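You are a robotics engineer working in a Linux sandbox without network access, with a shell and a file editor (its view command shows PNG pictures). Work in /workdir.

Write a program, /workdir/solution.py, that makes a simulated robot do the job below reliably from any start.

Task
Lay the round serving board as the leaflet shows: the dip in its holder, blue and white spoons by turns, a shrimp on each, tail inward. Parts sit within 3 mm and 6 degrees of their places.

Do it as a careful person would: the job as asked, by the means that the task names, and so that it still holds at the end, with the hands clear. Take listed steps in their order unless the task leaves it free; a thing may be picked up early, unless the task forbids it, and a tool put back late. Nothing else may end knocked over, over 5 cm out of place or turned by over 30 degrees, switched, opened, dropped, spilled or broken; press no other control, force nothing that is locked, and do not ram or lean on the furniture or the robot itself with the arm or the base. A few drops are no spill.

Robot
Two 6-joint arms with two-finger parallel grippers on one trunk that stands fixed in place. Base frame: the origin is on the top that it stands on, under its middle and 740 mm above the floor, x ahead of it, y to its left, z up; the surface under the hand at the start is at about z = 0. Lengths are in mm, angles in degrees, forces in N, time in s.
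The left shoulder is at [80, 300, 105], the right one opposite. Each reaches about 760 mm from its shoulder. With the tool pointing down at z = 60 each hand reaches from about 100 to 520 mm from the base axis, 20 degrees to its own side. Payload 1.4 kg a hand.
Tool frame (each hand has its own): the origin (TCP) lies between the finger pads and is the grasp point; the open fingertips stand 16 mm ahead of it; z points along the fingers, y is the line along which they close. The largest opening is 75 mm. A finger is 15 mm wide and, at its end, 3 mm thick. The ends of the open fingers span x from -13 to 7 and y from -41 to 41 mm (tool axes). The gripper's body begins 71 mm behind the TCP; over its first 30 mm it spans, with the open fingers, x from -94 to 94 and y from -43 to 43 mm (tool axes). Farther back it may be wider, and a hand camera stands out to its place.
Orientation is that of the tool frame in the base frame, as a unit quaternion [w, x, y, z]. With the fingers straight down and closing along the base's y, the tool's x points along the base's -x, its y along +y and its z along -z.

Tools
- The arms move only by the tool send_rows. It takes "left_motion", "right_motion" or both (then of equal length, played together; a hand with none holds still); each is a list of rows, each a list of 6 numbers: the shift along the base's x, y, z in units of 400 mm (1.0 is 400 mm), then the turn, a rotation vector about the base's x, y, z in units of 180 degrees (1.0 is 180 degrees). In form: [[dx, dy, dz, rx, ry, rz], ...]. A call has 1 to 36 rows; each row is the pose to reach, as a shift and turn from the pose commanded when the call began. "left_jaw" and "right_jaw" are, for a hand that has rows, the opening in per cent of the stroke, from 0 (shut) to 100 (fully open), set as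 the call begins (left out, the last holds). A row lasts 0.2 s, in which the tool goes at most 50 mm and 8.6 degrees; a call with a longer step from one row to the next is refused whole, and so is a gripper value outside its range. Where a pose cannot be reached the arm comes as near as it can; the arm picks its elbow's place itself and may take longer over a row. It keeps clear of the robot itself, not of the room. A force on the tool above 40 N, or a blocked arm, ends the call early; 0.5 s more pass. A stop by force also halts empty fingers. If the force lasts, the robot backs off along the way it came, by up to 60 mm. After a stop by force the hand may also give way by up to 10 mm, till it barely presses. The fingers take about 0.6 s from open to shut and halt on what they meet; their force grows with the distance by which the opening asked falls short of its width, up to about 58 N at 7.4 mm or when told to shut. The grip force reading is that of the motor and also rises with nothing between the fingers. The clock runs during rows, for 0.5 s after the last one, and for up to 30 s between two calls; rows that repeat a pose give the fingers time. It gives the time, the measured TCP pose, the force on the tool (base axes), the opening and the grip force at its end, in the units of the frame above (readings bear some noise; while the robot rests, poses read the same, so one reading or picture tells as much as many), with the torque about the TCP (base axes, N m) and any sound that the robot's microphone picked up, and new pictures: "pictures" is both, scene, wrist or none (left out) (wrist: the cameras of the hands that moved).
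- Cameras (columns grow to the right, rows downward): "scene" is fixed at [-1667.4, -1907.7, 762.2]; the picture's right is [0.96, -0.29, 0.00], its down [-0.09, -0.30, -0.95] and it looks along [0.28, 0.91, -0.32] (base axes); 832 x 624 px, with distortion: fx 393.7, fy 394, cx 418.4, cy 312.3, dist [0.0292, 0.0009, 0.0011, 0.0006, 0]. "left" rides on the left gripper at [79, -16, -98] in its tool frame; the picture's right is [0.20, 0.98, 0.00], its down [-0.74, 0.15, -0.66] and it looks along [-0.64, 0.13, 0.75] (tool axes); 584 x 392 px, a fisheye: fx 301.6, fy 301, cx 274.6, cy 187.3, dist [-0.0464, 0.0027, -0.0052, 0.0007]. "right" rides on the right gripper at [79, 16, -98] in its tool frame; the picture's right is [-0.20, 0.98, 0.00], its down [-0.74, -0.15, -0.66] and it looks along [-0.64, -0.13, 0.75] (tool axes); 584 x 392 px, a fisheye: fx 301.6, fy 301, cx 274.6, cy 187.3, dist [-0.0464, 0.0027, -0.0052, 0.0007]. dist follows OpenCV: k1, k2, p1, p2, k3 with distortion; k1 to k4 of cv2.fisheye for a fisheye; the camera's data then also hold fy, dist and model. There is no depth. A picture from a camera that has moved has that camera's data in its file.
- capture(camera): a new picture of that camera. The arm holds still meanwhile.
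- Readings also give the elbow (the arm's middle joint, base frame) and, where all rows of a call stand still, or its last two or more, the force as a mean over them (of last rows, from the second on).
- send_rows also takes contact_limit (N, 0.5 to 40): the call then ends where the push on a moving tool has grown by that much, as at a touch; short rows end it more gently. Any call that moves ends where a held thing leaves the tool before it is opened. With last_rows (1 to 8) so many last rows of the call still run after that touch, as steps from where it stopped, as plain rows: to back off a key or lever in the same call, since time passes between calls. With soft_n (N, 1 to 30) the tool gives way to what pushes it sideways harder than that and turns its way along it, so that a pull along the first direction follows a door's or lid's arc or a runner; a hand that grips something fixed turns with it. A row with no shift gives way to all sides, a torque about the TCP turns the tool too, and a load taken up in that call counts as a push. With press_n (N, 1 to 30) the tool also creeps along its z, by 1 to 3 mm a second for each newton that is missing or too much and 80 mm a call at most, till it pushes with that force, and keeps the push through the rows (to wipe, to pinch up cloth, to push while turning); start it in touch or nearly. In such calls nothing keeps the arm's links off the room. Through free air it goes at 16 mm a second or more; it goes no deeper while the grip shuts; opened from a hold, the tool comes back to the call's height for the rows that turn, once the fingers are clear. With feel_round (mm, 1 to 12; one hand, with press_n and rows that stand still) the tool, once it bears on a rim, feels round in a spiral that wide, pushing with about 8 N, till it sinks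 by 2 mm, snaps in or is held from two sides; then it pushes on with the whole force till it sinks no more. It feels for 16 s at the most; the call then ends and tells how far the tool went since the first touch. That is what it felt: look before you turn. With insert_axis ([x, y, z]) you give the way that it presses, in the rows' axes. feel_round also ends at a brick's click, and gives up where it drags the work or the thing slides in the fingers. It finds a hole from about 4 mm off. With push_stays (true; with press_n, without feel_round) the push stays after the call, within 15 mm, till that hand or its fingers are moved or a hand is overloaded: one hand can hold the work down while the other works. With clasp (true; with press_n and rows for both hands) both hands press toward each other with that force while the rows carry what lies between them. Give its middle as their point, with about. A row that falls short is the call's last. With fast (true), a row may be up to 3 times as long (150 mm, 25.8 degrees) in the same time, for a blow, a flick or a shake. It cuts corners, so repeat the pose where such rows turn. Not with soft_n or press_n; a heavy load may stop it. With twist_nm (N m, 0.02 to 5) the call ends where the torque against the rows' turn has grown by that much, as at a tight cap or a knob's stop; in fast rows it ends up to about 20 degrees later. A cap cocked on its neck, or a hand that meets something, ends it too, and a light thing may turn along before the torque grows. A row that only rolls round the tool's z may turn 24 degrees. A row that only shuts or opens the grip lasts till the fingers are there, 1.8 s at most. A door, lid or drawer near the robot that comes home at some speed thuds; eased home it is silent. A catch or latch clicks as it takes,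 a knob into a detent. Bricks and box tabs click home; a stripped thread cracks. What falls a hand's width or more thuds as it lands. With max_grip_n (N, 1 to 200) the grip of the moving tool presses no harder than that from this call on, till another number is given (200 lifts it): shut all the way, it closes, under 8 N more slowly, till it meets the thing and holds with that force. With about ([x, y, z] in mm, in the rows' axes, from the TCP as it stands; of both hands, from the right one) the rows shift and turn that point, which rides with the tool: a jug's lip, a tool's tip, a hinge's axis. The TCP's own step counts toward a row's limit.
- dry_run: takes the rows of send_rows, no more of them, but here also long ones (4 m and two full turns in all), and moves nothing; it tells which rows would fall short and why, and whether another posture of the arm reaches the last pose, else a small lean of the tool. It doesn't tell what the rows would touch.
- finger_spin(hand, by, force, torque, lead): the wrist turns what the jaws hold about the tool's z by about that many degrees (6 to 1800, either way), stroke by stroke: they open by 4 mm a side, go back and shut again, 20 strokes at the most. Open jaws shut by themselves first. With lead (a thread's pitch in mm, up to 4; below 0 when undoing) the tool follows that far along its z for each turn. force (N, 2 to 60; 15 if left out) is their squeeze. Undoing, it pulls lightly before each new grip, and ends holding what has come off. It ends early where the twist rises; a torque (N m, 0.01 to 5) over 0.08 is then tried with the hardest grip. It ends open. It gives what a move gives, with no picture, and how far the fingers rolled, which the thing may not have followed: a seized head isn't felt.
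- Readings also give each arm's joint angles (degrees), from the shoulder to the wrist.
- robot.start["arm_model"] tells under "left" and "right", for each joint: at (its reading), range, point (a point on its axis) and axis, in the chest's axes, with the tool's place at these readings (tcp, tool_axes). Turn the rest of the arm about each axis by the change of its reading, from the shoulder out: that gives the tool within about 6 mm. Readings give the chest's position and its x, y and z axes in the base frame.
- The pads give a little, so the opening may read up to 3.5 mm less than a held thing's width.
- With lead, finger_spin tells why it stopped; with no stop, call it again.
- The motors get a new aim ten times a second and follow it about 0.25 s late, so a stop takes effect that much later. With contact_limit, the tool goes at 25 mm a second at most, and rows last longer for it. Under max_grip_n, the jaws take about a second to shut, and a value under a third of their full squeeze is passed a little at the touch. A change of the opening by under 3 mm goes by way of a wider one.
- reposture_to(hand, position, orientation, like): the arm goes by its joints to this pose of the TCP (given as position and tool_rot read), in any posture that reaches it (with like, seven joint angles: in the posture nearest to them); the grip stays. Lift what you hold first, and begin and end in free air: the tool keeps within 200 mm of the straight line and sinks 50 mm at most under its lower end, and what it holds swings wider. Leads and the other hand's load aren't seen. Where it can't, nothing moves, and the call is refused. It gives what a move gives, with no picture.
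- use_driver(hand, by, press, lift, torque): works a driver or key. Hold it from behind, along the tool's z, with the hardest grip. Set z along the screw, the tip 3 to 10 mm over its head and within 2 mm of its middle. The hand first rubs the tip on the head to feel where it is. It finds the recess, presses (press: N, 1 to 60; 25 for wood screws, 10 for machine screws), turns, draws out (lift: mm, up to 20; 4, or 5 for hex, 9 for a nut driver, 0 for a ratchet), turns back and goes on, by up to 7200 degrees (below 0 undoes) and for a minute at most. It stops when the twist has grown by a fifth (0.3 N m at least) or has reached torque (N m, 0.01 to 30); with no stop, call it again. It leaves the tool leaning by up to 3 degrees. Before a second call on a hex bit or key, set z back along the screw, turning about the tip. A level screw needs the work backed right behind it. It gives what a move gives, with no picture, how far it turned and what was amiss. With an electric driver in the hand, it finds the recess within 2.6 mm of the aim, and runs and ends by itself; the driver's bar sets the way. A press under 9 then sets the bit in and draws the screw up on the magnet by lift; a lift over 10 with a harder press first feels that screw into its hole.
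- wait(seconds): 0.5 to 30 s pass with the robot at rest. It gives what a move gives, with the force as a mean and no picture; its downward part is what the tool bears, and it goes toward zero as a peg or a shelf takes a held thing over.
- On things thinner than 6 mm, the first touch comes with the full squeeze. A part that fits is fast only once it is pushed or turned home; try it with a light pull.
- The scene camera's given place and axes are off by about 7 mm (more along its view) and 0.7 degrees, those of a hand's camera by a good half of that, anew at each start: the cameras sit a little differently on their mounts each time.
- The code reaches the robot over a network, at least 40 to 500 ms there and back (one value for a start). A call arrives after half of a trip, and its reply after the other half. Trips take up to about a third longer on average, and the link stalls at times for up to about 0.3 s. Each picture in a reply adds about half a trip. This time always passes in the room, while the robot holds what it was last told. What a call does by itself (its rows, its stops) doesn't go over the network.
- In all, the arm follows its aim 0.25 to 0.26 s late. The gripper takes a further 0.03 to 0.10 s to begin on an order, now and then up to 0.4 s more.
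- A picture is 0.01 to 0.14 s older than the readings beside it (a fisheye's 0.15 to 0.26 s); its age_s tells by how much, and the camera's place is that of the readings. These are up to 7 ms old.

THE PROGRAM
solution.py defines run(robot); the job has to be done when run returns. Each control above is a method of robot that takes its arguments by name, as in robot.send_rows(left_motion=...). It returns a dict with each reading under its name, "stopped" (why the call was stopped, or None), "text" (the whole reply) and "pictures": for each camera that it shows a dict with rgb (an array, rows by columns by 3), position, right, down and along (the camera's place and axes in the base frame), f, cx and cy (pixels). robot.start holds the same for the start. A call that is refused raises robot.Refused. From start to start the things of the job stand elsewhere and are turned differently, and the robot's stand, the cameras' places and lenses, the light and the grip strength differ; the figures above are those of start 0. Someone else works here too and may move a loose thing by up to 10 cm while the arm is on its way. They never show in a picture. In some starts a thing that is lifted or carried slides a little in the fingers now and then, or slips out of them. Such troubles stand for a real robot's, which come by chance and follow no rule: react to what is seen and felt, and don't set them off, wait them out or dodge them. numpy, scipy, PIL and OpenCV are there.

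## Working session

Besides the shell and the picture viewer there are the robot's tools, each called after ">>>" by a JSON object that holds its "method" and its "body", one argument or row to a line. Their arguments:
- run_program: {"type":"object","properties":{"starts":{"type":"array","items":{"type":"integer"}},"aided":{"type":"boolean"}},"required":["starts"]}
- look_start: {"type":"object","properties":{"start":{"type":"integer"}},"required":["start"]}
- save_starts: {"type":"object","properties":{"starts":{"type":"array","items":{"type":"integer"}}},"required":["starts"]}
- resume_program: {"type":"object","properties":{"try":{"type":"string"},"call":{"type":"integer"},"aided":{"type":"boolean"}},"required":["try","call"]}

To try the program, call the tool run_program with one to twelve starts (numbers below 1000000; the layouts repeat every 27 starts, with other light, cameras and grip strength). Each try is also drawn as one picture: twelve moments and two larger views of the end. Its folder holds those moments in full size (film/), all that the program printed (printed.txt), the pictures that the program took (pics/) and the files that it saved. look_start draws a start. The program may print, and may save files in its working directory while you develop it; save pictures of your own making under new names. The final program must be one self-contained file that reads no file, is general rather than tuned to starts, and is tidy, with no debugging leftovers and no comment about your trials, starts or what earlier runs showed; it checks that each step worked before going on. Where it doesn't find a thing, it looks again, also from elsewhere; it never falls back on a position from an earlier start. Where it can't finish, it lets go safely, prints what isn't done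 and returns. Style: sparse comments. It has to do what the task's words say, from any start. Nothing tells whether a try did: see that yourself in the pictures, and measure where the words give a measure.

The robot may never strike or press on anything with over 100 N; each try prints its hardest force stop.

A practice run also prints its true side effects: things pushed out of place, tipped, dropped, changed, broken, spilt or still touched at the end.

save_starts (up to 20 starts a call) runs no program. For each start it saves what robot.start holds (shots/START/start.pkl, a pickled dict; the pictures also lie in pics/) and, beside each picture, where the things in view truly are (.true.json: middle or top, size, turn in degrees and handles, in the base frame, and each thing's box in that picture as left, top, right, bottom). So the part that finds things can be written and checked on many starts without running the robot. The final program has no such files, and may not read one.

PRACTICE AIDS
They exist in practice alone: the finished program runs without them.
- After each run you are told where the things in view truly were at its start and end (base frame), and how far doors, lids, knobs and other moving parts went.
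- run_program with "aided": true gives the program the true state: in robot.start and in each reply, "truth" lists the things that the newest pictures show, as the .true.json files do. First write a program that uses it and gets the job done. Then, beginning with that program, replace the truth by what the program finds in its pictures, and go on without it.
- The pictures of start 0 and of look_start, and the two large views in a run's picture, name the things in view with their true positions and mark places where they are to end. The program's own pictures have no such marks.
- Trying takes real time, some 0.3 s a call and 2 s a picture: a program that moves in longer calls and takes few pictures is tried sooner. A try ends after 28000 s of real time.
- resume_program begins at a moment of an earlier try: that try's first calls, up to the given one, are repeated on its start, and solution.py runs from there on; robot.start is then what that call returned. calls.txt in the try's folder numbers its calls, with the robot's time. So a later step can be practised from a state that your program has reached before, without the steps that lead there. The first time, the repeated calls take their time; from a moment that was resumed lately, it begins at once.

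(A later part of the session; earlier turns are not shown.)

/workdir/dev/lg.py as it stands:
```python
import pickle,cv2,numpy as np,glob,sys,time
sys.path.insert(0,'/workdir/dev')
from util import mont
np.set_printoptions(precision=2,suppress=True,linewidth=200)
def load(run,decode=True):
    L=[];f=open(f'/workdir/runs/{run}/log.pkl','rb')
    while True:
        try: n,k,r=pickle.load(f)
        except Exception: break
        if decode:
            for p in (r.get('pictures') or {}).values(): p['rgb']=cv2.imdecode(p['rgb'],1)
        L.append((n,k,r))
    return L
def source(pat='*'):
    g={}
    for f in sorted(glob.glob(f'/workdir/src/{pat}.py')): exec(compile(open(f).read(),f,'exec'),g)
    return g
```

```bash
cd /workdir; cat src/20_kinematics.py src/30_arm.py; sed -n 236,280p src/80_job.py
```

```text
# Kinematics, in the frame of an arm's foot at shoulder height

UPPER, FORE, FORE_RISE, WRIST, CRANK, HAND = 264.0, 245.0, 60.0, 74.0, 44.0, 166.3
JOINT_MIN = np.array([-148, -88, -62, -88, -88, -118.0])
JOINT_MAX = np.array([148, 118, 85, 88, 88, 118.0])
DOWN = turn(1, 180)
STROKE = 75.0


def links(q):
    """Poses of upper arm, forearm, wrist and tool."""
    q = np.moveaxis(np.asarray(q, float), -1, 0)
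    upper = turn(2, q[0]) @ shift(20) @ turn(1, q[1])
    fore = upper @ shift(z=UPPER) @ turn(1, q[2])
    wrist = fore @ shift(FORE, 0, FORE_RISE) @ turn(1, q[3])
    roll = wrist @ shift(WRIST) @ turn(2, q[4]) @ turn(0, q[5])
    return upper, fore, wrist, roll @ (shift(HAND, 0, -CRANK) @ turn(1, 90))


def wrist_centre(tool):
    return tool[..., :3, 3] - CRANK * tool[..., :3, 0] - HAND * tool[..., :3, 2]


def joints_for(tool):
    """Joint angles for tool poses, NaN beyond reach."""
    w = wrist_centre(tool)
    swing = bearing(w[..., 1], w[..., 0])
    m = turn(2, -swing) @ tool @ turn(1, -90)
    pitch = np.arctan2(-m[..., 2, 0], m[..., 0, 0])
    r = np.hypot(w[..., 0], w[..., 1]) - 20 - WRIST * np.cos(pitch)
    z = w[..., 2] + WRIST * np.sin(pitch)
    fore, span = np.hypot(FORE, FORE_RISE), np.hypot(r, z)
    with np.errstate(invalid="ignore"):
        lean = np.arccos((UPPER**2 + span**2 - fore**2) / (2 * UPPER * span))
        bend = np.arccos((span**2 - UPPER**2 - fore**2) / (2 * UPPER * fore))
    shoulder = bearing(r, z) - np.degrees(lean)
    elbow = np.degrees(bend) - bearing(FORE, FORE_RISE)
    side = np.degrees(np.arcsin(np.clip(m[..., 1, 0], -1, 1)))
    roll = bearing(-m[..., 1, 2], m[..., 1, 1])
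    return np.stack([swing, shoulder, elbow, np.degrees(pitch) - shoulder - elbow, side, roll], -1)


def joint_room(q):
    """Degrees left to the nearest joint stop or to a stretched elbow."""
    return np.nan_to_num(np.minimum(q - JOINT_MIN, JOINT_MAX - q).min(-1), nan=-90)


def to_polar(tool):
    """Wrist bearing and radius, tool height, tool yaw against the arm, tool pitch and roll."""
    w = wrist_centre(tool)
    swing = bearing(w[1], w[0])
    yaw, pitch, roll = Rotation.from_matrix((tool @ DOWN)[:3, :3]).as_euler("ZYX", degrees=True)
    return np.array([swing, np.hypot(w[0], w[1]), tool[2, 3], wrap(yaw - swing), pitch, roll])


def from_polar(polar):
    swing, radius, height, yaw, pitch, roll = np.moveaxis(polar, -1, 0)
    tool = turn(2, swing + yaw) @ turn(1, pitch) @ turn(0, roll) @ DOWN
    w = wrist_centre(tool)
    a = np.radians(swing)
    return shift(radius * np.cos(a) - w[..., 0], radius * np.sin(a) - w[..., 1], height) @ tool


def beads(a, b, count):
    """Balls (x, y, z, radius) strung from a to b."""
    return np.linspace(a, b, count)


UPPER_BALLS = beads((0, 0, 0, 38), (0, 0, UPPER, 36), 12)
FORE_BALLS = np.vstack([[(25, 0, 30, 42)], beads((60, 0, 60, 36), (FORE, 0, 60, 34), 7)])
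WRIST_BALLS = np.array([(37, 0, 0, 33), (40, 0, 40, 26), (74, 0, 45, 31), (74, 0, 72, 33)])


def hand_balls(opening, sign):
    finger = np.vstack([
        beads((-5, 1.3, 10.5, 2.5), (4, 1.3, 10.5, 2.5), 3),
        beads((-12, 2, 3, 3), (4, 2, 3, 3), 4),
        beads((-22, 3.5, -9, 4), (3, 3.5, -9, 4), 4),
        beads((-32, 6, -23, 6), (1, 6, -23, 6), 4),
        beads((-48, 10, -40, 9), (-1, 10, -40, 9), 4),
        beads((-87, 14, -63, 12), (-3, 14, -63, 12), 6)]) + (0, opening / 2, 0, 0)
    side = np.vstack([finger, beads((-80, 30, -82, 15), (-8, 30, -82, 15), 4)])
    return np.vstack([side, side * (1, -1, 1, 1),
                      beads((-44, 0, -105, 32), (-44, 0, -HAND, 32), 3),
                      beads((0, 0, -125, 9), (60, -12 * sign, -116, 9), 4),
                      [(87, -17 * sign, -108, 21)]])


# One arm: its readings, its calibration and its moves

# Calibration: joint zeros (6), camera mount (6), foot shift (3), foot tilt (2) and the lens
# (focal length, its excess in y, centre (2), distortion).
CAL_MEAN = np.array([.2, .5, -.1, 0, 0, 0, 0, 0, 0, -.1, -.1, .1, 0, 0, -2.4, .1, -.85, -.45, -.3, .85, -.4, 0])
CAL_SPREAD = np.array([.5, .4, .45, 2.4, 2, 2.4, .3, .3, .3, .2, .2, .2, 9, 3, 2.6, .25, .4, .5, .2, .6, .6, .002])
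TIP = shift(0, .3, 1.3)
BACKLASH = np.array([.15, .02, 0, .03, .07, .06])
FRICTION = np.array([.28, .55, .52, .42, .45, .37])


class Arm:
    def __init__(self, robot, side):
        self.robot, self.side = robot, side
        self.sign = s = 1 if side == "left" else -1
        self.foot = shift(60, 300 * s, 105)
        axes = [[.2034 * s, -.7385, -.6428], [.9791, .1534 * s, .1334 * s], [0, -.6565, .7543]]
        self.mount = frame(Rotation.from_matrix(axes), (78.5, -16.3 * s, -99.8))
        self.grey = np.full(3, 80, np.float32)
        self.cal = CAL_MEAN.copy()
        self.play, self.trim, self.drag = np.zeros((3, 6))
        self.q, self.snags = None, []
        self.read(robot.start)
        self.aim = self.q.copy()

    def read(self, reply, path=()):
        s, side = self.sign, self.side
        a = reply[side + "_joint angles"]
        direct = np.array([-s * a[0], a[1], a[3] - 90, a[4], s * (a[5] - 90), -s * a[6]])
        probe = links(direct + np.vstack([np.zeros(6), .1 * np.eye(6)]))[3][:, :3, 3]
        slope = (probe[1:] - probe[0]) / .1
        miss = reply[side + "_position"] - self.foot[:3, 3] - probe[0]
        q = direct + np.linalg.solve(slope @ slope.T + 12 * np.eye(6), slope @ miss)
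        if self.q is not None:
            link = self.q + self.play
            for row in path:
                passed = np.clip(link, row - BACKLASH, row + BACKLASH)
                link = np.where(abs(row - q) > 1.2, passed, link)
            self.play = np.clip(link - q, -BACKLASH, BACKLASH)
        self.q = q
        self.opening = reply[side + "_gripper_width"]

    def base(self, cal=None):
        cal = self.cal if cal is None else cal
        return nudge(self.foot, np.r_[cal[12:17], 0])

    def camera_mount(self, cal=None):
        return nudge(np.eye(4), (self.cal if cal is None else cal)[6:12]) @ self.mount

    def bias(self, q, cal=None):
        """True minus read joint angles: zero offsets and droop."""
        bias = np.zeros(np.shape(q)) + (self.cal if cal is None else cal)[:6]
        pitch = np.radians(q[..., 1:4].sum(-1))
        bias[..., 1] += .24 * np.sin(np.radians(q[..., 1]))
        bias[..., 3] += .6 * np.cos(pitch)
        bias[..., 4] -= .36 * np.sin(np.radians(q[..., 4])) * np.sin(pitch)
        return bias

    def tool(self, q=None, cal=None):
        """The true pose of the tool at these (or the present) readings."""
        q = self.q + self.play if q is None else q
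        return self.base(cal) @ links(q + self.bias(q, cal))[3] @ TIP

    def solve(self, tool):
        q = joints_for(inv(self.base()) @ tool @ inv(TIP))
        return q - self.bias(q - self.cal[:6])

    def balls(self, q, opening):
        """Centres and radii of the balls that cover upper arm, forearm, wrist and hand."""
        groups = UPPER_BALLS, FORE_BALLS, WRIST_BALLS, hand_balls(opening, self.sign)
        poses = [self.base() @ link for link in links(q + self.bias(q))]
        poses[3] = poses[3] @ TIP
        return [(apply(pose, group[:, :3]), group[:, 3]) for pose, group in zip(poses, groups)]

    def rows(self, path):
        poses = links(np.vstack([self.aim, path]))[3]
        return [(between(poses[0], pose) / np.repeat([400, 180], 3)).tolist() for pose in poses[1:]]

    def friction(self):
        return FRICTION + np.eye(6)[1] * .6 * np.sin(np.radians(max(self.q[1], -20)))

    def glide(self, *tools):
        """Goes straight from pose to pose, each joint's aim ahead of it by its friction."""
        legs = zip([self.tool(self.q), *tools], tools)
        path = self.solve(np.array([nudge(a, k / 11 * between(a, b)) for a, b in legs for k in range(1, 12)]))
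        if joint_room(path).min() < -1.5:
            raise Trouble(f"the {self.side} arm is too short")
        rows = paced(np.vstack([self.q, path]), .35)
        ahead = rows + self.friction() * np.clip((rows - np.vstack([self.q, rows[:-1]])) / .1, -1, 1)
        self.trim, self.drag = np.zeros((2, 6))
        drive({self: np.clip([*ahead, ahead[-1], rows[-1]], JOINT_MIN, JOINT_MAX)})

    def correct(self, held, miss):
        """Nudges the frame held, chiefly by the wrist. What a joint falls short adds to its next aim."""
        poses = self.tool(self.q + .1 * np.eye(7, 6, -1)) @ held
        slope = np.stack([between(poses[0], pose) for pose in poses[1:]], 1) / .1
        scale, ease = np.array([.3, .3, .5, .9, .9, .5]), np.array([.15, .5, .2, .7, .7, 1.5])
        gain = slope * ease / scale[:, None]
        step = ease * np.linalg.solve(gain.T @ gain + np.eye(6), gain.T @ (miss / scale))
        step /= max(1, abs(step).max() / 2.5)
        wish, sense = self.q + step, step / (abs(step) + .12)
        drive({self: np.clip([wish + self.trim + sense * (self.friction() + self.drag)] * 3, JOINT_MIN, JOINT_MAX)})
        self.trim = np.clip(self.trim + .35 * (wish - self.q), -.8, .8)
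        self.drag = np.clip(self.drag + .4 * sense * (wish - self.q), -.8 * self.friction(), .3)

    def anchor(self, reply):
        """After a stop the commanded pose is known only roughly; this sets it to the one read."""
        self.aim = self.q.copy()
        pose = self.foot @ links(self.aim)[3]
        spin = np.roll(Rotation.from_matrix(pose[:3, :3]).as_quat(), 1)
        with contextlib.suppress(self.robot.Refused):
            self.read(self.robot.reposture_to(hand=self.side, position=pose[:3, 3].tolist(), orientation=spin.tolist(),
                                              like=list(reply[self.side + "_joint angles"])))

    def set_jaws(self, opening, **options):
        drive({self: [self.aim] * 2}, opening, **options)


def paced(path, pace=1.0):
    """Rows along a dense joint path, short enough for the robot, and eased at both ends."""
    tool, step, swing = links(path)[3], 42 * pace, 7.8 * pace
    cosine = (np.einsum("nij,nij->n", tool[1:, :3, :3], tool[:-1, :3, :3]) - 1) / 2
    cost = np.max([norm(np.diff(tool[:, :3, 3], axis=0), axis=1) / step,
                   np.degrees(np.arccos(np.clip(cosine, -1, 1))) / swing,
                   abs(np.diff(path, axis=0)).max(1) / (1.3 * swing)], 0)
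    run = np.r_[0, np.cumsum(cost + 1e-9)]
    total = run[-1]
    marks = [total]
    if total > .8:
        marks = np.r_[np.linspace(.4, total - .3, int(np.ceil(total - .7)) + 1), total]
    return np.stack([np.interp(marks, run, joint) for joint in path.T], 1)


def drive(paths, opening=None, **options):
    """Sends joint paths ({arm: rows}) and returns the last reply. Raises Trouble on a stop."""
    count = max(len(path) for path in paths.values())
    pictures = options.pop("pictures", "none")
    for begin in range(0, count, 36):
        index = np.arange(begin, min(begin + 36, count))
        parts = {arm: np.asarray(path)[np.minimum(index, len(path) - 1)]
                 for arm, path in paths.items()}
        for arm, part in parts.items():
            options[arm.side + "_motion"] = arm.rows(part)
            if opening is not None and begin == 0:
                options[arm.side + "_jaw"] = float(np.clip(100 * opening / STROKE, 0, 100))
            else:
                options.pop(arm.side + "_jaw", None)
        reply = arm.robot.send_rows(pictures=pictures if begin + 36 >= count else "none", **options)
        amiss = reply["stopped"]
        for arm, part in parts.items():
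            arm.read(reply, () if reply["stopped"] else part)
            arm.aim = part[-1].copy()
            if reply["stopped"] or "out of reach" in reply["text"] and abs(arm.aim - arm.q).max() > 1.2:
                arm.anchor(reply)
                amiss = amiss or f"the {arm.side} arm fell short"
        if amiss:
            raise Trouble(amiss)
    return reply


        space, others, home = self.space(), self.space(part), part.pose
        points, options = apply(home, skin(part.kind)[::3]), []
        middle = np.r_[home[:2, 3], max(points[:, 2].min(), 0) + 6]
        lean, spin = corners((0, -30, 30), range(0, 360, 90)).T
        awkward = abs(lean) / 43 + (spin % 180 == 0) / 2
        for arm, way, back, push in itertools.product(self.arms, ring(1, 1, 0, 24), (26, 34, 42, 50), (6, 18)):
            heading = shift(*middle - back * way) @ turn(2, bearing(way[1], way[0]))
            tools = heading @ turn(1, lean) @ turn(2, spin) @ DOWN @ shift(z=-FINGERTIP)
            ends = shift(*(back + push) * way) @ tools
            costs = effort(space, arm, tools, 2, 6) + effort(others, arm, ends, 2, 6) + awkward
            passed, at = points + np.outer((10, push + 7, push + 22), way)[:, None], costs.argmin()
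            room = np.minimum(others.tree.query([*passed, passed[-1] + (0, 0, 25)])[0].min(1), 20).sum()
            astray = max(abs(apart(shift(*push * way) @ home, self.nearest(middle).foot) - 315) - 165, 0)
            options.append((costs[at] + back / 30 - push / 12 + astray / 2 - room / 4, arm, tools[at], ends[at]))
        cost, arm, tool, end = min(options, key=lambda option: option[0])
        note(' prod', cost, arm.side, tool[:3, 3], end[:3, 3], yaw_of(tool), yaw_of(home))
        if cost == np.inf:
            self.forget(part)
            raise Trouble(f"no hand can take the {part.kind}")
        self.arm, self.posture = arm, arm.solve(tool)
        self.travel(arm, arm.solve(raised(arm, tool)), opening=40)
        self.locate(part, home, [])
        self.forget(part)
        self.in_doubt = bool(self.board.riders)
        arm.set_jaws(2)
        arm.glide(*shift(*(part.pose - home)[:3, 3]) @ [tool, end])
        lift(arm)

    def tackle(self, part, seat):
        self.seat, choice = seat, self.choose_grip(part, seat)
        if choice is None:
            self.prod(part)
        else:
            self.fetch(part, *choice)

    def fetch(self, part, arm, grip, opening):
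        kind, self.arm = part.kind, arm
        if kind == "shrimp" and self.bearer(self.parts, part.pose):
            # The fingers stay within and above the spoon's rim.
            grip, opening = shift(z=1) @ grip, opening - 7
        tool = stances(self.space(*self.beneath(part.pose)), arm, kind, upright(part), grip[None], opening)[0][0]
        home = tool @ inv(grip) if kind in ROUND else part.pose
        views, self.posture = [], arm.solve(tool)
        note(' fetch', arm.side, Rotation.from_matrix((grip @ DOWN)[:3, :3]).as_euler('ZXY', degrees=True), arm.solve(tool))
        self.travel(arm, arm.solve(raised(arm, tool)), opening=opening)
```

```bash
cd /workdir; ls runs/034_start1010 | head; ls runs/034_start1010/film; wc -l runs/034_start1010/calls.txt; sed -n 205,230p runs/034_start1010/calls.txt | cut -c1-220; grep -n reposture runs/034_start1010/calls.txt | cut -c1-160; ls runs/034_start1010/pics | wc -l; ls runs/034*png 2>/dev/null | head
```

```text
calls.txt
film
film.png
pics
printed.txt
solution.py
00_0s.png
01_55s.png
02_96s.png
03_236s.png
04_337s.png
05_522s.png
06_737s.png
07_1086s.png
08_1284s.png
09_1591s.png
10_1869s.png
11_2241s.png
695 runs/034_start1010/calls.txt
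205 485.0 s send_rows
206 487.4 s send_rows
207 488.1 s send_rows
208 494.2 s send_rows
209 494.9 s send_rows
210 496.8 s send_rows
211 497.6 s send_rows
212 499.3 s send_rows
213 500.1 s send_rows
214 501.4 s send_rows
215 502.2 s send_rows
216 504.7 s send_rows
217 505.5 s send_rows
218 508.3 s send_rows
219 509.1 s reposture_to
220 511.5 s send_rows
221 514.5 s send_rows
222 515.2 s send_rows
223 516.8 s send_rows
224 517.5 s send_rows
225 522.1 s send_rows
226 522.9 s send_rows
227 525.5 s send_rows
228 526.3 s send_rows
229 531.5 s send_rows
230 532.3 s send_rows
219:219 509.1 s reposture_to
616
```

```bash
cd /workdir/dev; ls; cat near.py; cat t2.py; cat build.sh; cat rep.sh
```

```text
a.py
b.py
b1.py
b2.pkl
b2.py
b3.pkl
b3.py
b4.py
b5.py
b6.py
b7.py
b8.py
base.py
build.sh
c1.py
c2.py
c3.py
c4.py
c5.py
close.pkl
col.pkl
d1.py
d2.py
d3.py
e1.py
e2.py
e3.py
e4.py
e5.py
e6.py
e7.py
e8.py
e9.py
ed.py
ev.py
ex1.py
ex10.py
ex11.py
ex2.py
ex3.py
ex4.py
ex5.py
ex6.py
ex7.py
ex8.py
ex9.py
f1.py
f2.py
fake.py
final.py
fk.sh
fk2.py
g1.py
g2.py
g3.py
g_012_start39.pkl
g_012_start40.pkl
g_012_start46.pkl
g_012_start53.pkl
g_014_start3.pkl
g_014_start6.pkl
g_015_start0.pkl
g_015_start10.pkl
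g_015_start31.pkl
g_015_start38.pkl
h1.py
h2.py
h3.py
h4.py
j1.py
j10.py
j2.py
j3.py
j4.py
j5.py
j6.py
j7.py
j8.py
j9.py
k1.py
k2.py
kin.py
l1.py
l2.py
l3.py
layouts.py
leaf.py
leaf2.py
lg.py
m1.py
mont.py
n1.py
n2.py
near.py
notes.py
nt.sh
p1.py
p2.py
p3.py
pv.py
q1.py
q2.py
q3.py
r1.py
rec.py
rep.sh
s1.py
s2.py
s3.py
s39.pkl
s4.py
s40.pkl
s46.pkl
s5.py
s53.pkl
s6.py
s7.py
s8.py
sc.py
scenes
st.py
sv.py
sy.pkl
t1.py
t2.py
t3.py
t4.py
t5.py
t6.py
t7.py
t8.py
tr.py
util.py
v1.py
v2.py
v3.py
v4.py
v5.py
w1.py
w2.py
w3.py
w4.py
w5.py
w6.py
w7.py
w8.py
w9.py
"""crops of the pictures that show a place best: near.py RUN x y first last"""
import json,glob,sys,cv2,numpy as np
run=sys.argv[1];P=np.array([float(sys.argv[2]),float(sys.argv[3]),12]);a,b=map(int,sys.argv[4:6]);C=[]
for f in glob.glob(f'/workdir/runs/{run}/pics/*t.json'):
    n=int(f.split('/')[-1].split('_')[0]);d=json.load(open(f))
    if not a<=n<=b: continue
    v=np.array([d[k] for k in('right','down','along')])@(P-d['position']);t=np.arctan2(np.hypot(*v[:2]),v[2]);px=v[:2]/np.hypot(*v[:2])*t*d['f']+(d['cx'],d['cy'])
    if 80<px[0]<480 and 50<px[1]<200: C.append((np.linalg.norm(v),n,f,px))
C=sorted(C)[:6];print([(round(c[0]),c[1]) for c in C])
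im=[cv2.warpAffine(cv2.imread(f[:-4]+'png'),np.array([[1.6,0,160-1.6*p[0]],[0,1.6,120-1.6*p[1]]]),(320,240),flags=2) for _,n,f,p in C]
cv2.imwrite('/workdir/view/m.png',np.vstack([np.hstack(im[:3]),np.hstack(im[3:])]))
from sv import *
import re
def scene(run):
    n=survey_end(run);S,V,L=views_of(run,n);views=list(V.values())
    for l in open(f'/workdir/runs/{run}/notes.txt'):
        m=re.match(r'\[\d+ \d+s\]    ([a-z ]+) \[(.*?)\] (\S+)',l)
        if m:
            t=Thing(m[1],shift(*map(float,m[2].split()))@turn(2,float(m[3])))
            if m[1]=='board': S.board=t
            else: S.parts.append(t)
    S.chart(views);return S,views
if __name__=='__main__':
    S,views=scene('031_start113')
    m=mosaic(views,TABLE).copy()
    for p in S.clutter:
        i,j=np.round((p-TABLE[0,0])/CELL).astype(int)[:2];m[i,j]=(255,0,0)
    cv2.imwrite('../view/m.png',cv2.resize(m[::-1,::-1,::-1],None,fx=2,fy=2,interpolation=0))
    p=max(S.of('white spoon'),key=lambda p:p.pose[0,3])
    print(S.takes(p,True).min(1));S.parts=[p];print(S.takes(p,True).min(1))
    print(S.choose_grip(p,2))
    S.clutter=np.zeros((1,3));print(S.takes(p,True).min(1))
cd /workdir && cat src/[1-8]0*.py dev/notes.py dev/rec.py > solution.py && python -m py_compile solution.py && rm -rf __pycache__
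cd /workdir/dev; for d in ../runs/$1_*; do python ev.py $d 2>/dev/null | sed 's/ |.*//;s/^[0-9]*_start//' | tr '\n' ' '; echo "sets=$(grep -c ' set ' $d/notes.txt) $(grep 'PROBE\|prod\|TROUBLE\|draw out\| room [0-9.]* .* est\|jam' $d/notes.txt | grep -v 'make room' | sed 's/ [0-9]*s\] *\(TROUBLE [A-Za-z]*(.\)*/ /; s/stopped in row [0-9]* ([a-z]* hand): //; s/; the commanded.*//; s/the //g; s/  */ /g; s/.)$//' | cut -c2-42 | uniq -f1 | head -${2:-10} | tr '\n' '|')"; done
```

```bash
cd /workdir; ls runs/034_start1010/pics/*.png | sed 's/.*\///' | tr '\n' ' ' | cut -c1-3000; cat runs/034_start1010/pics/100_*.json | head -c 900; cat dev/mont.py
```

```text
000_left.png 000_right.png 000_scene.png 001_left.png 001_right.png 002_left.png 002_right.png 004_left.png 004_right.png 005_left.png 005_right.png 006_left.png 006_right.png 008_left.png 008_right.png 009_left.png 009_right.png 011_left.png 011_right.png 012_left.png 012_right.png 014_left.png 014_right.png 015_left.png 015_right.png 020_left.png 022_left.png 025_left.png 027_left.png 030_left.png 032_left.png 034_left.png 038_left.png 042_right.png 044_right.png 047_right.png 050_right.png 053_right.png 055_right.png 057_right.png 060_right.png 063_right.png 065_right.png 068_right.png 070_right.png 073_right.png 107_right.png 109_right.png 112_right.png 114_right.png 116_right.png 137_right.png 139_right.png 141_right.png 143_right.png 146_right.png 148_right.png 150_right.png 152_right.png 154_right.png 156_right.png 159_right.png 161_right.png 163_right.png 167_right.png 169_right.png 171_right.png 174_right.png 176_right.png 178_right.png 180_right.png 183_right.png 185_right.png 187_right.png 191_right.png 193_right.png 195_right.png 197_right.png 199_right.png 201_right.png 204_right.png 208_right.png 210_right.png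 212_right.png 216_right.png 218_right.png 220_right.png 222_right.png 224_right.png 226_right.png 229_right.png 231_right.png 233_right.png 235_right.png 237_right.png 241_right.png 244_right.png 246_right.png 248_right.png 250_right.png 252_right.png 257_right.png 259_right.png 262_right.png 264_right.png 266_right.png 268_right.png 270_right.png 272_right.png 275_right.png 277_right.png 279_right.png 281_right.png 284_right.png 286_right.png 289_left.png 291_left.png 295_right.png 297_right.png 300_left.png 304_left.png 306_left.png 309_left.png 313_right.png 315_right.png 317_right.png 319_right.png 321_right.png 324_right.png 327_left.png 329_left.png 332_right.png 334_right.png 338_left.png 340_left.png 343_right.png 345_right.png 349_left.png 351_left.png 353_left.png 355_left.png 357_left.png 359_left.png 363_right.png 365_right.png 367_right.png 369_right.png 371_right.png 373_right.png 375_right.png 377_right.png 379_right.png 383_right.png 385_right.png 389_right.png 391_right.png 393_right.png 395_right.png 397_right.png 399_right.png 402_right.png 404_right.png 406_right.png 409_right.png 411_right.png 414_right.png 417_left.png 419_left.png 421_left.png 424_left.png 426_left.png 428_left.png 431_right.png 433_right.png 435_right.png 438_right.png 442_left.png 444_left.png 448_right.png 450_right.png 454_left.png 456_left.png 459_right.png 461_right.png 464_left.png 466_left.png 470_right.png 472_right.png 474_right.png 476_right.png 479_left.png 481_left.png 483_left.png 485_left.png 487_left.png 491_left.png 493_left.png 496_left.png 499_right.png 501_right.png 503_right.png 505_right.png 507_right.png 509_right.png 511_right.png 514_right.png 516_right.png 518_right.png 520_right.png 522_right.png 524_right.png 526_right.png 528_right.png 531_right.png 534_right.png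 536_right.png 538_right.png 540_right.png 543_
import sys,cv2,numpy as np
out=sys.argv[1];nc=int(sys.argv[2]);sc=float(sys.argv[3]);fs=sys.argv[4:]
ims=[]
for f in fs:
    im=cv2.imread(f);im=cv2.resize(im,None,fx=sc,fy=sc,interpolation=cv2.INTER_AREA if sc<1 else cv2.INTER_CUBIC)
    cv2.putText(im,'/'.join(f.split('/')[-3:]).replace('pics/','').replace('.png',''),(3,12),0,0.4,(0,255,255));ims.append(im)
h=max(i.shape[0] for i in ims);w=max(i.shape[1] for i in ims)
ims=[cv2.copyMakeBorder(i,0,h-i.shape[0],0,w-i.shape[1],0) for i in ims]
while len(ims)%nc: ims.append(ims[0]*0)
cv2.imwrite(out,np.vstack([np.hstack(ims[i:i+nc]) for i in range(0,len(ims),nc)]))cat: 'runs/034_start1010/pics/100_*.json': No such file or directory
```

View /workdir/runs/034_start1010/film.png

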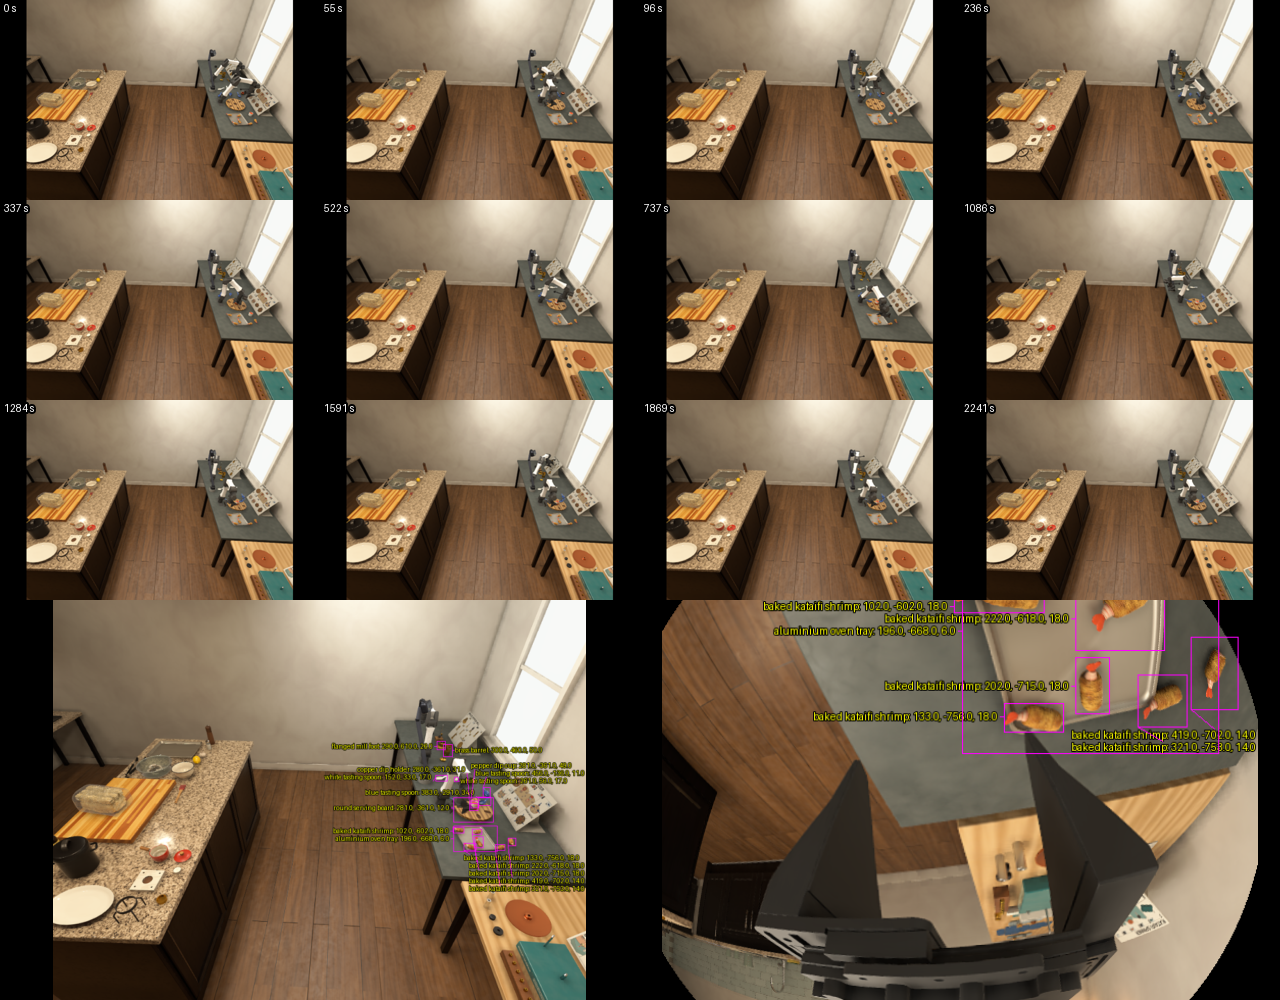

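```bash
cd /workdir; P=runs/034_start1010/pics; python dev/mont.py view/m.png 3 .75 $P/{204,208,210,212,216,218,220,222,224,226,229,231}_right.png; for n in 208 210 212 216 218 220 222 224 226 229 231 233 235 237; do python -c "
import json;d=json.load(open('$P/${n}_right.json'));print($n,[round(x) for x in d['position']],d.get('time_s'))"; done; cat $P/231_right.json | tr -d ' \n' | cut -c1-600
```

```text
208 [296, -417, 245] None
210 [273, -376, 242] None
212 [224, -330, 235] None
216 [244, -378, 260] None
218 [243, -330, 238] None
220 [227, -175, 190] None
222 [232, -171, 152] None
224 [232, -172, 128] None
226 [232, -172, 128] None
229 [232, -173, 186] None
231 [161, -269, 206] None
233 [136, -265, 156] None
235 [138, -265, 150] None
237 [139, -265, 149] None
{"position":[161.0,-268.8,206.0],"right":[0.616,0.7867,-0.0398],"down":[0.6418,-0.472,0.6044],"along":[0.4567,-0.3979,-0.7957],"f":301.6,"cx":274.6,"cy":187.3,"fy":301.0,"dist":[-0.0464,0.0027,-0.0052,0.0007],"model":"fisheye","age_s":0.182}
```

View /workdir/view/m.png

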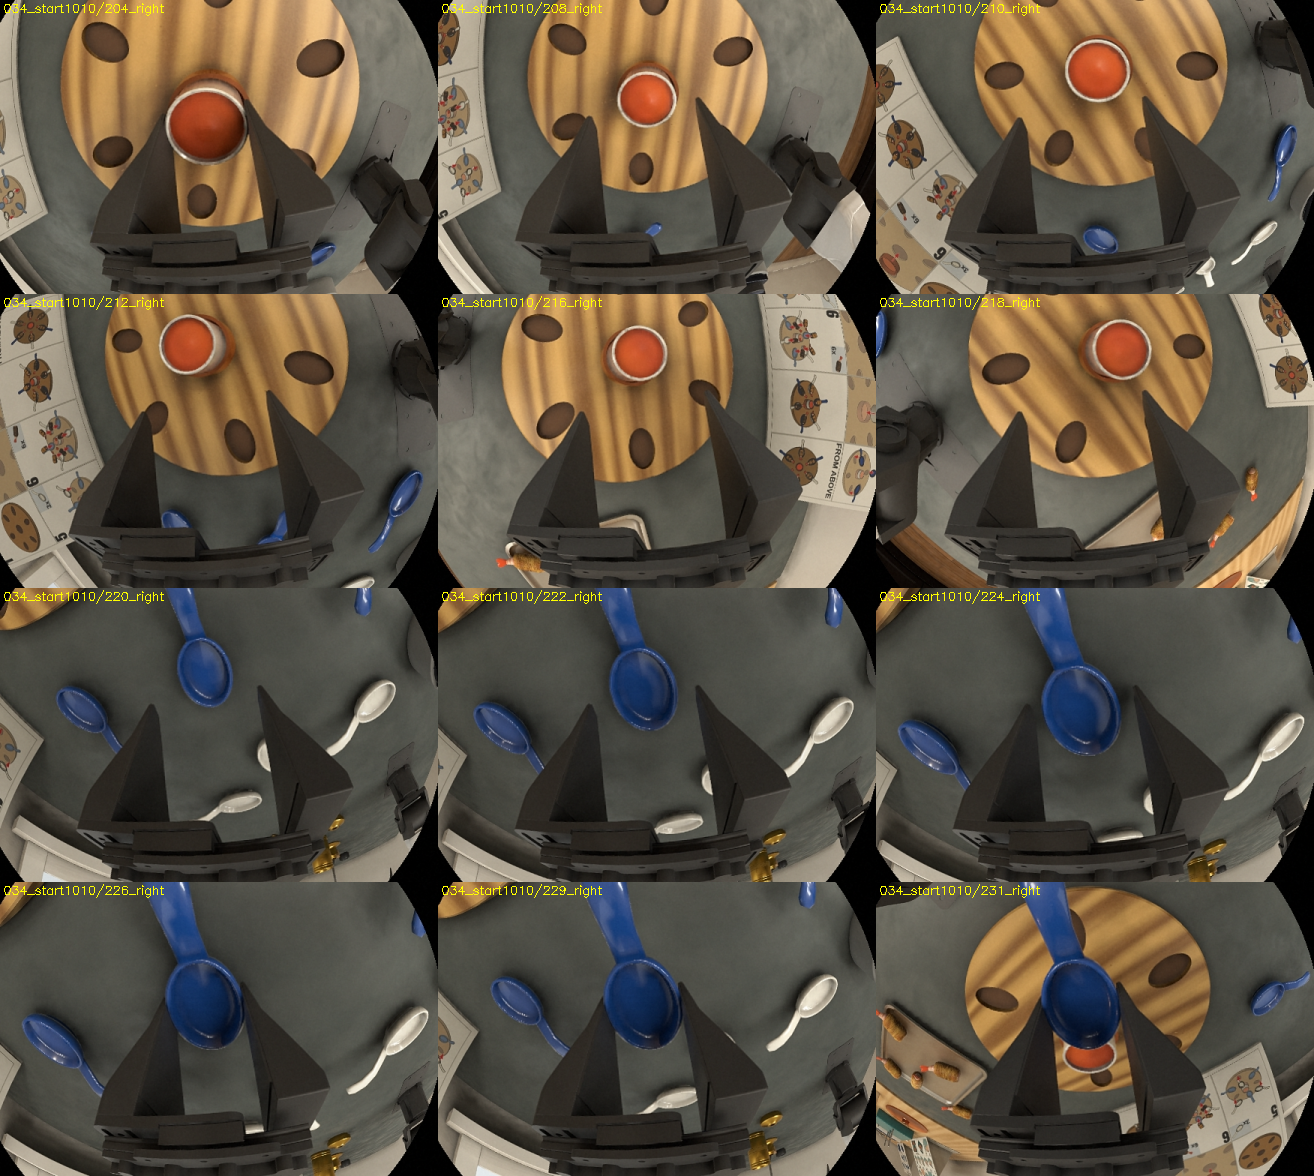

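```bash
cd /workdir; P=runs/034_start1010/pics; python dev/mont.py view/m.png 3 .75 $P/{244,246,250,252,257,259,275,277,279,281,284,286}_right.png; ls $P | tail -2
```

```text
755_left.json
755_left.png
```

View /workdir/view/m.png

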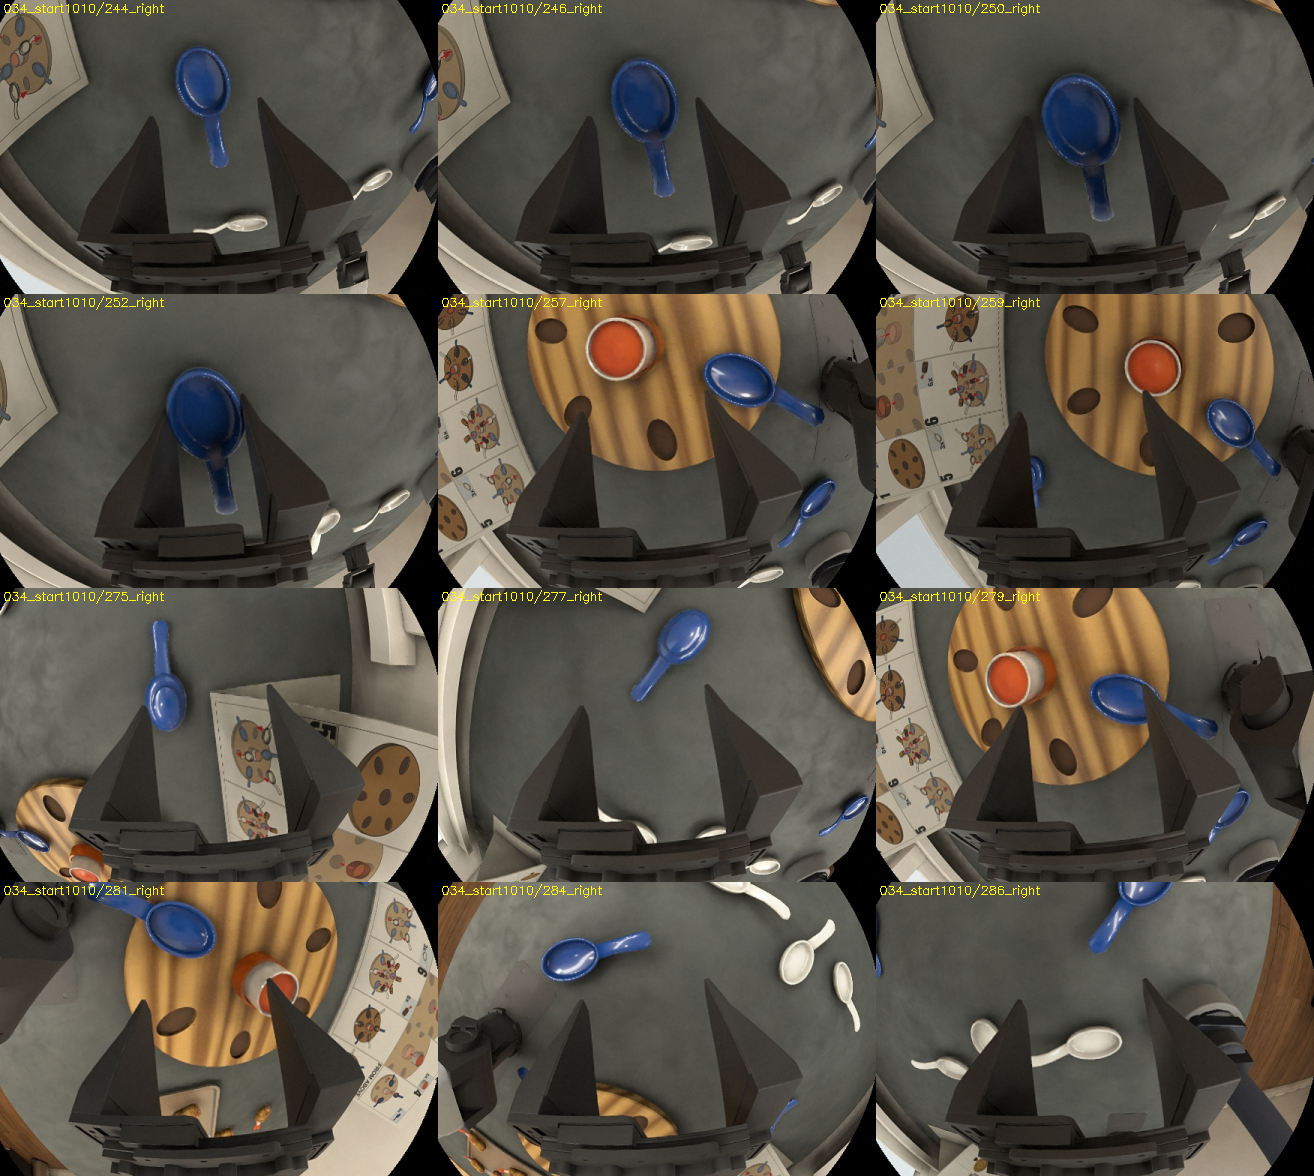

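```bash
cd /workdir/runs; for d in 0[1-3]*_start*; do [ -f $d/notes.txt ] || continue; k=$(grep -o "the [a-z ]* is not in the fingers" $d/notes.txt | sed 's/the //;s/ is not.*//;s/.* spoon/spoon/' | tr '\n' ','); nd=$(grep -c "Not done" $d/printed.txt); [ -n "$k" -o "$nd" != 0 ] && echo -n "$d:$k:$nd  "; done; echo; ls -d 0[1-3]*_start* | wc -l
```

```text
014_start6:holder,:0  016_start3:dip,:0  017_start0:spoon,:0  020_start3:spoon,:0  021_start18::3  021_start20:shrimp,:0  021_start24:spoon,:0  021_start4:spoon,:0  022_start14:shrimp,:0  022_start19:spoon,:0  022_start21::3  022_start52:holder,:2  027_start41:spoon,spoon,:0  027_start72:shrimp,:1  027_start88:spoon,spoon,shrimp,shrimp,:0  028_start10:holder,:0  028_start3:spoon,:0  028_start6:spoon,:0  028_start72:shrimp,:0  028_start88:spoon,:1  029_start11:spoon,:0  029_start25:spoon,:0  029_start26:spoon,:0  029_start4::2  029_start72:spoon,:0  030_start103::1  030_start96:spoon,:0  031_start106:holder,:0  031_start113:spoon,spoon,:2  031_start120:spoon,:0  032_start138:spoon,spoon,spoon,:0  032_start140:shrimp,:0  032_start148:holder,:0  032_start167:dip,shrimp,:0  033_start163:spoon,:0  033_start164:spoon,:0  033_start169:spoon,:0  033_start177:spoon,:0  
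136
```

```bash
cd /workdir; cat dev/notes.py dev/rec.py dev/p3.py; cat dev/ed.py; cat dev/sv.py | head -50
```

```text
np.set_printoptions(precision=1, suppress=True, linewidth=200)
_KIND={'board':'board','blue tasting':'blue spoon','white tasting':'white spoon','shrimp':'shrimp','holder':'holder','dip cup':'dip'}
_NF=None
def say(*a):
    global _NF
    _NF=_NF or open('notes.txt','w')
    print('[%d %.0fs]'%(_R.n,_R.last.get('time_s',0)),*[round(float(x),2) if isinstance(x,(float,np.floating)) else x for x in a],file=_NF,flush=True)
def versus(t,T=None):
    T=[x for x in (T or _R.last.get('truth') or []) if any(k in x['name'] and v==t.kind for k,v in _KIND.items())]
    if not T: return ''
    x=min(T,key=lambda x:norm(np.array(x['centre'])-t.middle))
    return 'est-true %s yaw %.1f tilt %.1f/%s z %s'%((t.middle-x['centre'])@turn(2,yaw_of(t.pose))[:3,:3],0 if t.kind in ROUND else wrap(yaw_of(t.pose)-x['yaw'],60 if t.kind=='board' else 360),tilt_of(t.pose),x['tilt'],x['foot_top_z'])
def relative(t,b):
    T=_R.last.get('truth') or [];B=[x for x in _R.seen if 'board' in x['name']][-1]
    T=[x for x in T if any(k in x['name'] and v==t.kind for k,v in _KIND.items())]
    if not T: return ''
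    dy=wrap(yaw_of(b.pose)-B['yaw'],60);m=apply(level(b.pose,0)@inv(b.pose),[t.pose[:3,3]+t.pose[:3,:3]@_OFF[t.kind]])[0]-b.pose[:3,3]*(1,1,0)+np.array(B['centre'])*(1,1,0)
    x=min(T,key=lambda x:norm(x['centre']-m))
    return '| err %s yaw %.1f true tilt %s z %s'%(m-x['centre'],0 if t.kind in ROUND else wrap(yaw_of(t.pose)-x['yaw']-dy),x['tilt'],x['foot_top_z'])
_OFF={'holder':(0,0,14),'dip':(0,0,20.5),'blue spoon':(25.5,0,17),'white spoon':(25.5,0,17),'shrimp':(-13.5,0,.5)}
def note(what,*a):
    if what=='survey':
        s,views=a;say('survey',len(views),'views',[(l.pose[:2,3],round(float(l.score),2)) for l in s.leaflets])
        for arm in s.arms: say(arm.side,arm.cal)
        for t in [s.board]+s.parts: say('  ',t.kind,t.pose[:3,3],yaw_of(t.pose),versus(t,_R.seen))
        _pk.dump([(x.cal,x.mount,x.grey) for x in s.arms],open('cal.pkl','wb'))
    elif what=='step':
        with open('steps.pkl','ab') as f: _pk.dump((_R.n,)+a,f)
    else: say(what,*[versus(x) if isinstance(x,Thing) else relative(*x) if isinstance(x,tuple) else x for x in a])


import pickle as _pk, time as _tm
class _Rec:
    def __init__(s, robot):
        s._r = robot; s.start = robot.start; s.Refused = robot.Refused; s.t0 = _tm.time(); s.n = s.np = 0
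        s.seen = []; s.last = robot.start; s.f = open('log.pkl', 'wb'); s.put('start', {}, robot.start)
    def put(s, name, kw, r):
        r = dict(r); s.seen += r.get('truth') or []
        if r.get('pictures'):
            s.np += len(r['pictures'])
            r['pictures'] = {c: {**p, 'rgb': cv2.imencode('.png', p['rgb'], [cv2.IMWRITE_PNG_COMPRESSION, 1])[1]} for c, p in r['pictures'].items()}
        _pk.dump((name, kw, r), s.f); s.f.flush()
    def __getattr__(s, name):
        def call(**kw):
            r = getattr(s._r, name)(**kw); s.n += 1; s.last = r; s.put(name, kw, r); return r
        return call
_run = run
def run(robot):
    global _R
    _R = _Rec(robot)
    try: _run(_R)
    finally: print('real %.0f s, cpu %.0f s, %d pics' % (_tm.time() - _R.t0, _tm.process_time(), _R.np))


class Job(Job):
    def survey(s):
        super().survey(); s.faked = set(); used = []
        for kind in ('shrimp', 'white spoon'):
            part = min(s.of(kind), key=lambda p: s.takes(p).min())
            opts = []
            for a, sg in itertools.product(range(30, 360, 60), (90, -90)):
                if a in used: continue
                R = s.board.pose @ turn(2, a); r = 135 + WIDTH[kind] / 2 + 16
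                pose = R @ shift(r, 0, REST_HEIGHT.get(kind, 0)) @ turn(2, sg)
                if s.space(s.board, part).tree.query(apply(pose, skin(kind)))[0].min() < 40: continue
                c = s.takes(part) + s.efforts(kind, pose, WIDTH[kind] + 16)
                ai, g = np.unravel_index(c.argmin(), c.shape)
                T = R @ shift(r + WIDTH[kind] / 2 + 12, 0, 7 + FINGERTIP) @ turn(2, np.array([90, -90])) @ DOWN
                e = effort(s.space(part), s.arms[ai], T, 2, 6)
                opts.append((c.min() + e.min(), a, pose, s.arms[ai], grasps(kind)[0][g], T[e.argmin()], R[:3, 0]))
            if not opts: continue
            c, a, pose, arm, grip, T, out = min(opts, key=lambda o: o[0])
            if c == np.inf: continue
            used += [a]
            try:
                s.fetch(part, arm, grip, gape(kind)); tool = pose @ inv(s.held); s.carry(tool); arm.glide(tool); part.pose = pose; s.release()
                s.travel(arm, arm.solve(raised(arm, T)), opening=2); arm.glide(T, shift(*-25 * out) @ T, T); lift(arm)
                s.forget(part); note('PROBE placed', kind, pose[:3, 3])
            except s.mishaps as t: note('PROBE', repr(t)); s.back_off()
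            s.load = None

    def fault(s, part):
        key = part.kind, part.seat
        if not s.vacant('shrimp') and key not in s.faked and (part.kind == 'shrimp' or 'spoon' in part.kind and part.seat == 1):
            s.faked.add(key); return 2
        return super().fault(part)
import glob
def path(p): return glob.glob(f'/workdir/src/{p}*.py')[0] if isinstance(p,int) else p
def sub(p,a,b):
    p=path(p);s=open(p).read();assert s.count(a)==1,(p,a,s.count(a));open(p,'w').write(s.replace(a,b))
def span(p,a,b,new):
    p=path(p);s=open(p).read();assert s.count(a)==1,(p,a,s.count(a));i=s.index(a);j=s.index(b,i) if b else len(s);open(p,'w').write(s[:i]+new+s[j:])
"""scene of a logged run, with its saved calibration"""
from lg import *
G=source('[1-8]0*');globals().update(G);G['note']=lambda *a:0
class R: pass
def views_of(run,last=9999,first=0):
    L=load(run,False)[:last+1];r=R();r.start=L[0][2];r.Refused=Exception;S=Job(r);V={}
    for a,(c,m,g) in zip(S.arms,pickle.load(open(f'/workdir/runs/{run}/cal.pkl','rb'))): a.cal,a.mount,a.grey=c,m,g
    for i,(n,k,rep) in enumerate(L[1:],1):
        for a in S.arms:
            if a.side+'_motion' in k:
                P=links(a.aim)[3];rows=joints_for(np.array([nudge(P,np.array(x)*np.repeat([400,180],3)) for x in k[a.side+'_motion']]))
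                a.read(rep,() if rep['stopped'] else rows);a.aim=a.q.copy() if rep['stopped'] else rows[-1]
        for a in S.arms:
            p=(rep.get('pictures') or {}).get(a.side)
            if p is not None and i>=first:
                v=View(a,{**p,'rgb':cv2.imdecode(p['rgb'],1)});v.mask(S.blocking(a));v.truth=rep.get('truth');v.i=i;V[i if i not in V else -i]=v
    return S,V,L
def survey_end(run): return int(next(l for l in open(f"/workdir/runs/{run}/notes.txt") if "survey" in l)[1:].split()[0])
def mosaic(views,area,h=0):
    tot=np.zeros(area.shape[:2]+(3,));W=np.zeros(area.shape[:2])
    for v in views:
        way=area+(0,0,h)-v.eye;near=(norm(way,axis=2)<560)&(-way[...,2]>.33*norm(way,axis=2));px=np.full(area.shape[:2]+(2,),-9.);px[near]=v.project(v.eye+way[near]);near&=sample(v.free,px)>.99
        w=near*(-way[...,2]*(300/norm(way,axis=2))**3/300)**2;tot+=w[...,None]*sample(v.rgb,px)/v.arm.grey*80;W+=w
    return np.clip(tot/(W[...,None]+1e-6),0,255).astype(np.uint8)
def overlay(v,things,reach=4,gain=1.2,zoom=1,centre=None):
    im=np.clip(v.rgb*gain,0,255).astype(np.uint8);c=np.array([292,196.]) if centre is None else v.project(centre);M=np.array([[zoom,0,292-zoom*c[0]],[0,zoom,196-zoom*c[1]]]);im=cv2.warpAffine(im,M,(584,392),flags=cv2.INTER_CUBIC)
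    for t in things:
        for p in outline(v,t)[1]: cv2.circle(im,np.round((p*zoom+M[:,2])*8).astype(int),8,(255,0,0),-1,cv2.LINE_AA,3)
    for s in v.sights(things,reach):
        if s.count:
            for p in s.edges: cv2.circle(im,np.round((p*zoom+M[:,2])*8).astype(int),8,(0,255,0),-1,cv2.LINE_AA,3)
    return im
KIND={'board':'board','blue tasting':'blue spoon','white tasting':'white spoon','shrimp':'shrimp','holder':'holder','dip cup':'dip'}
def kind_of(t): return next((v for k,v in KIND.items() if k in t['name']),None)
def true_thing(t):
    k=kind_of(t);z=t['foot_top_z'][0]+REST_HEIGHT.get(k,0)
    return Thing(k,shift(*t['centre'][:2],z)@turn(2,t['yaw'])@shift({'shrimp':14.5,'blue spoon':-25.5,'white spoon':-25.5}.get(k,0)))
def gauge_of(run,L):
    """true frame -> my frame, from the survey's notes"""
    import re
    T=[true_thing(t) for n,k,r in L[:survey_end(run)] for t in r['truth'] if kind_of(t)];A=[];B=[]
    for l in open(f'/workdir/runs/{run}/notes.txt'):
        m=re.match(r'\[\d+ \d+s\]    ([a-z ]+) \[([^\]]*)\]',l)
        if m:
            p=np.array(m[2].split(),float)[:2];c=[t.pose[:2,3] for t in T if t.kind==m[1]]
            if c: A.append(min(c,key=lambda x:norm(x-p)));B.append(p)
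    M=cv2.estimateAffinePartial2D(np.array(A),np.array(B),ransacReprojThreshold=4)[0];c=np.mean(A,0)
    return shift(*(M@np.r_[c,1]))@turn(2,bearing(M[1,0],M[0,0]))@shift(*-c)
def nearest_true(v,kind,W):
    T=[true_thing(t) for t in v.truth if kind_of(t)==kind]
```

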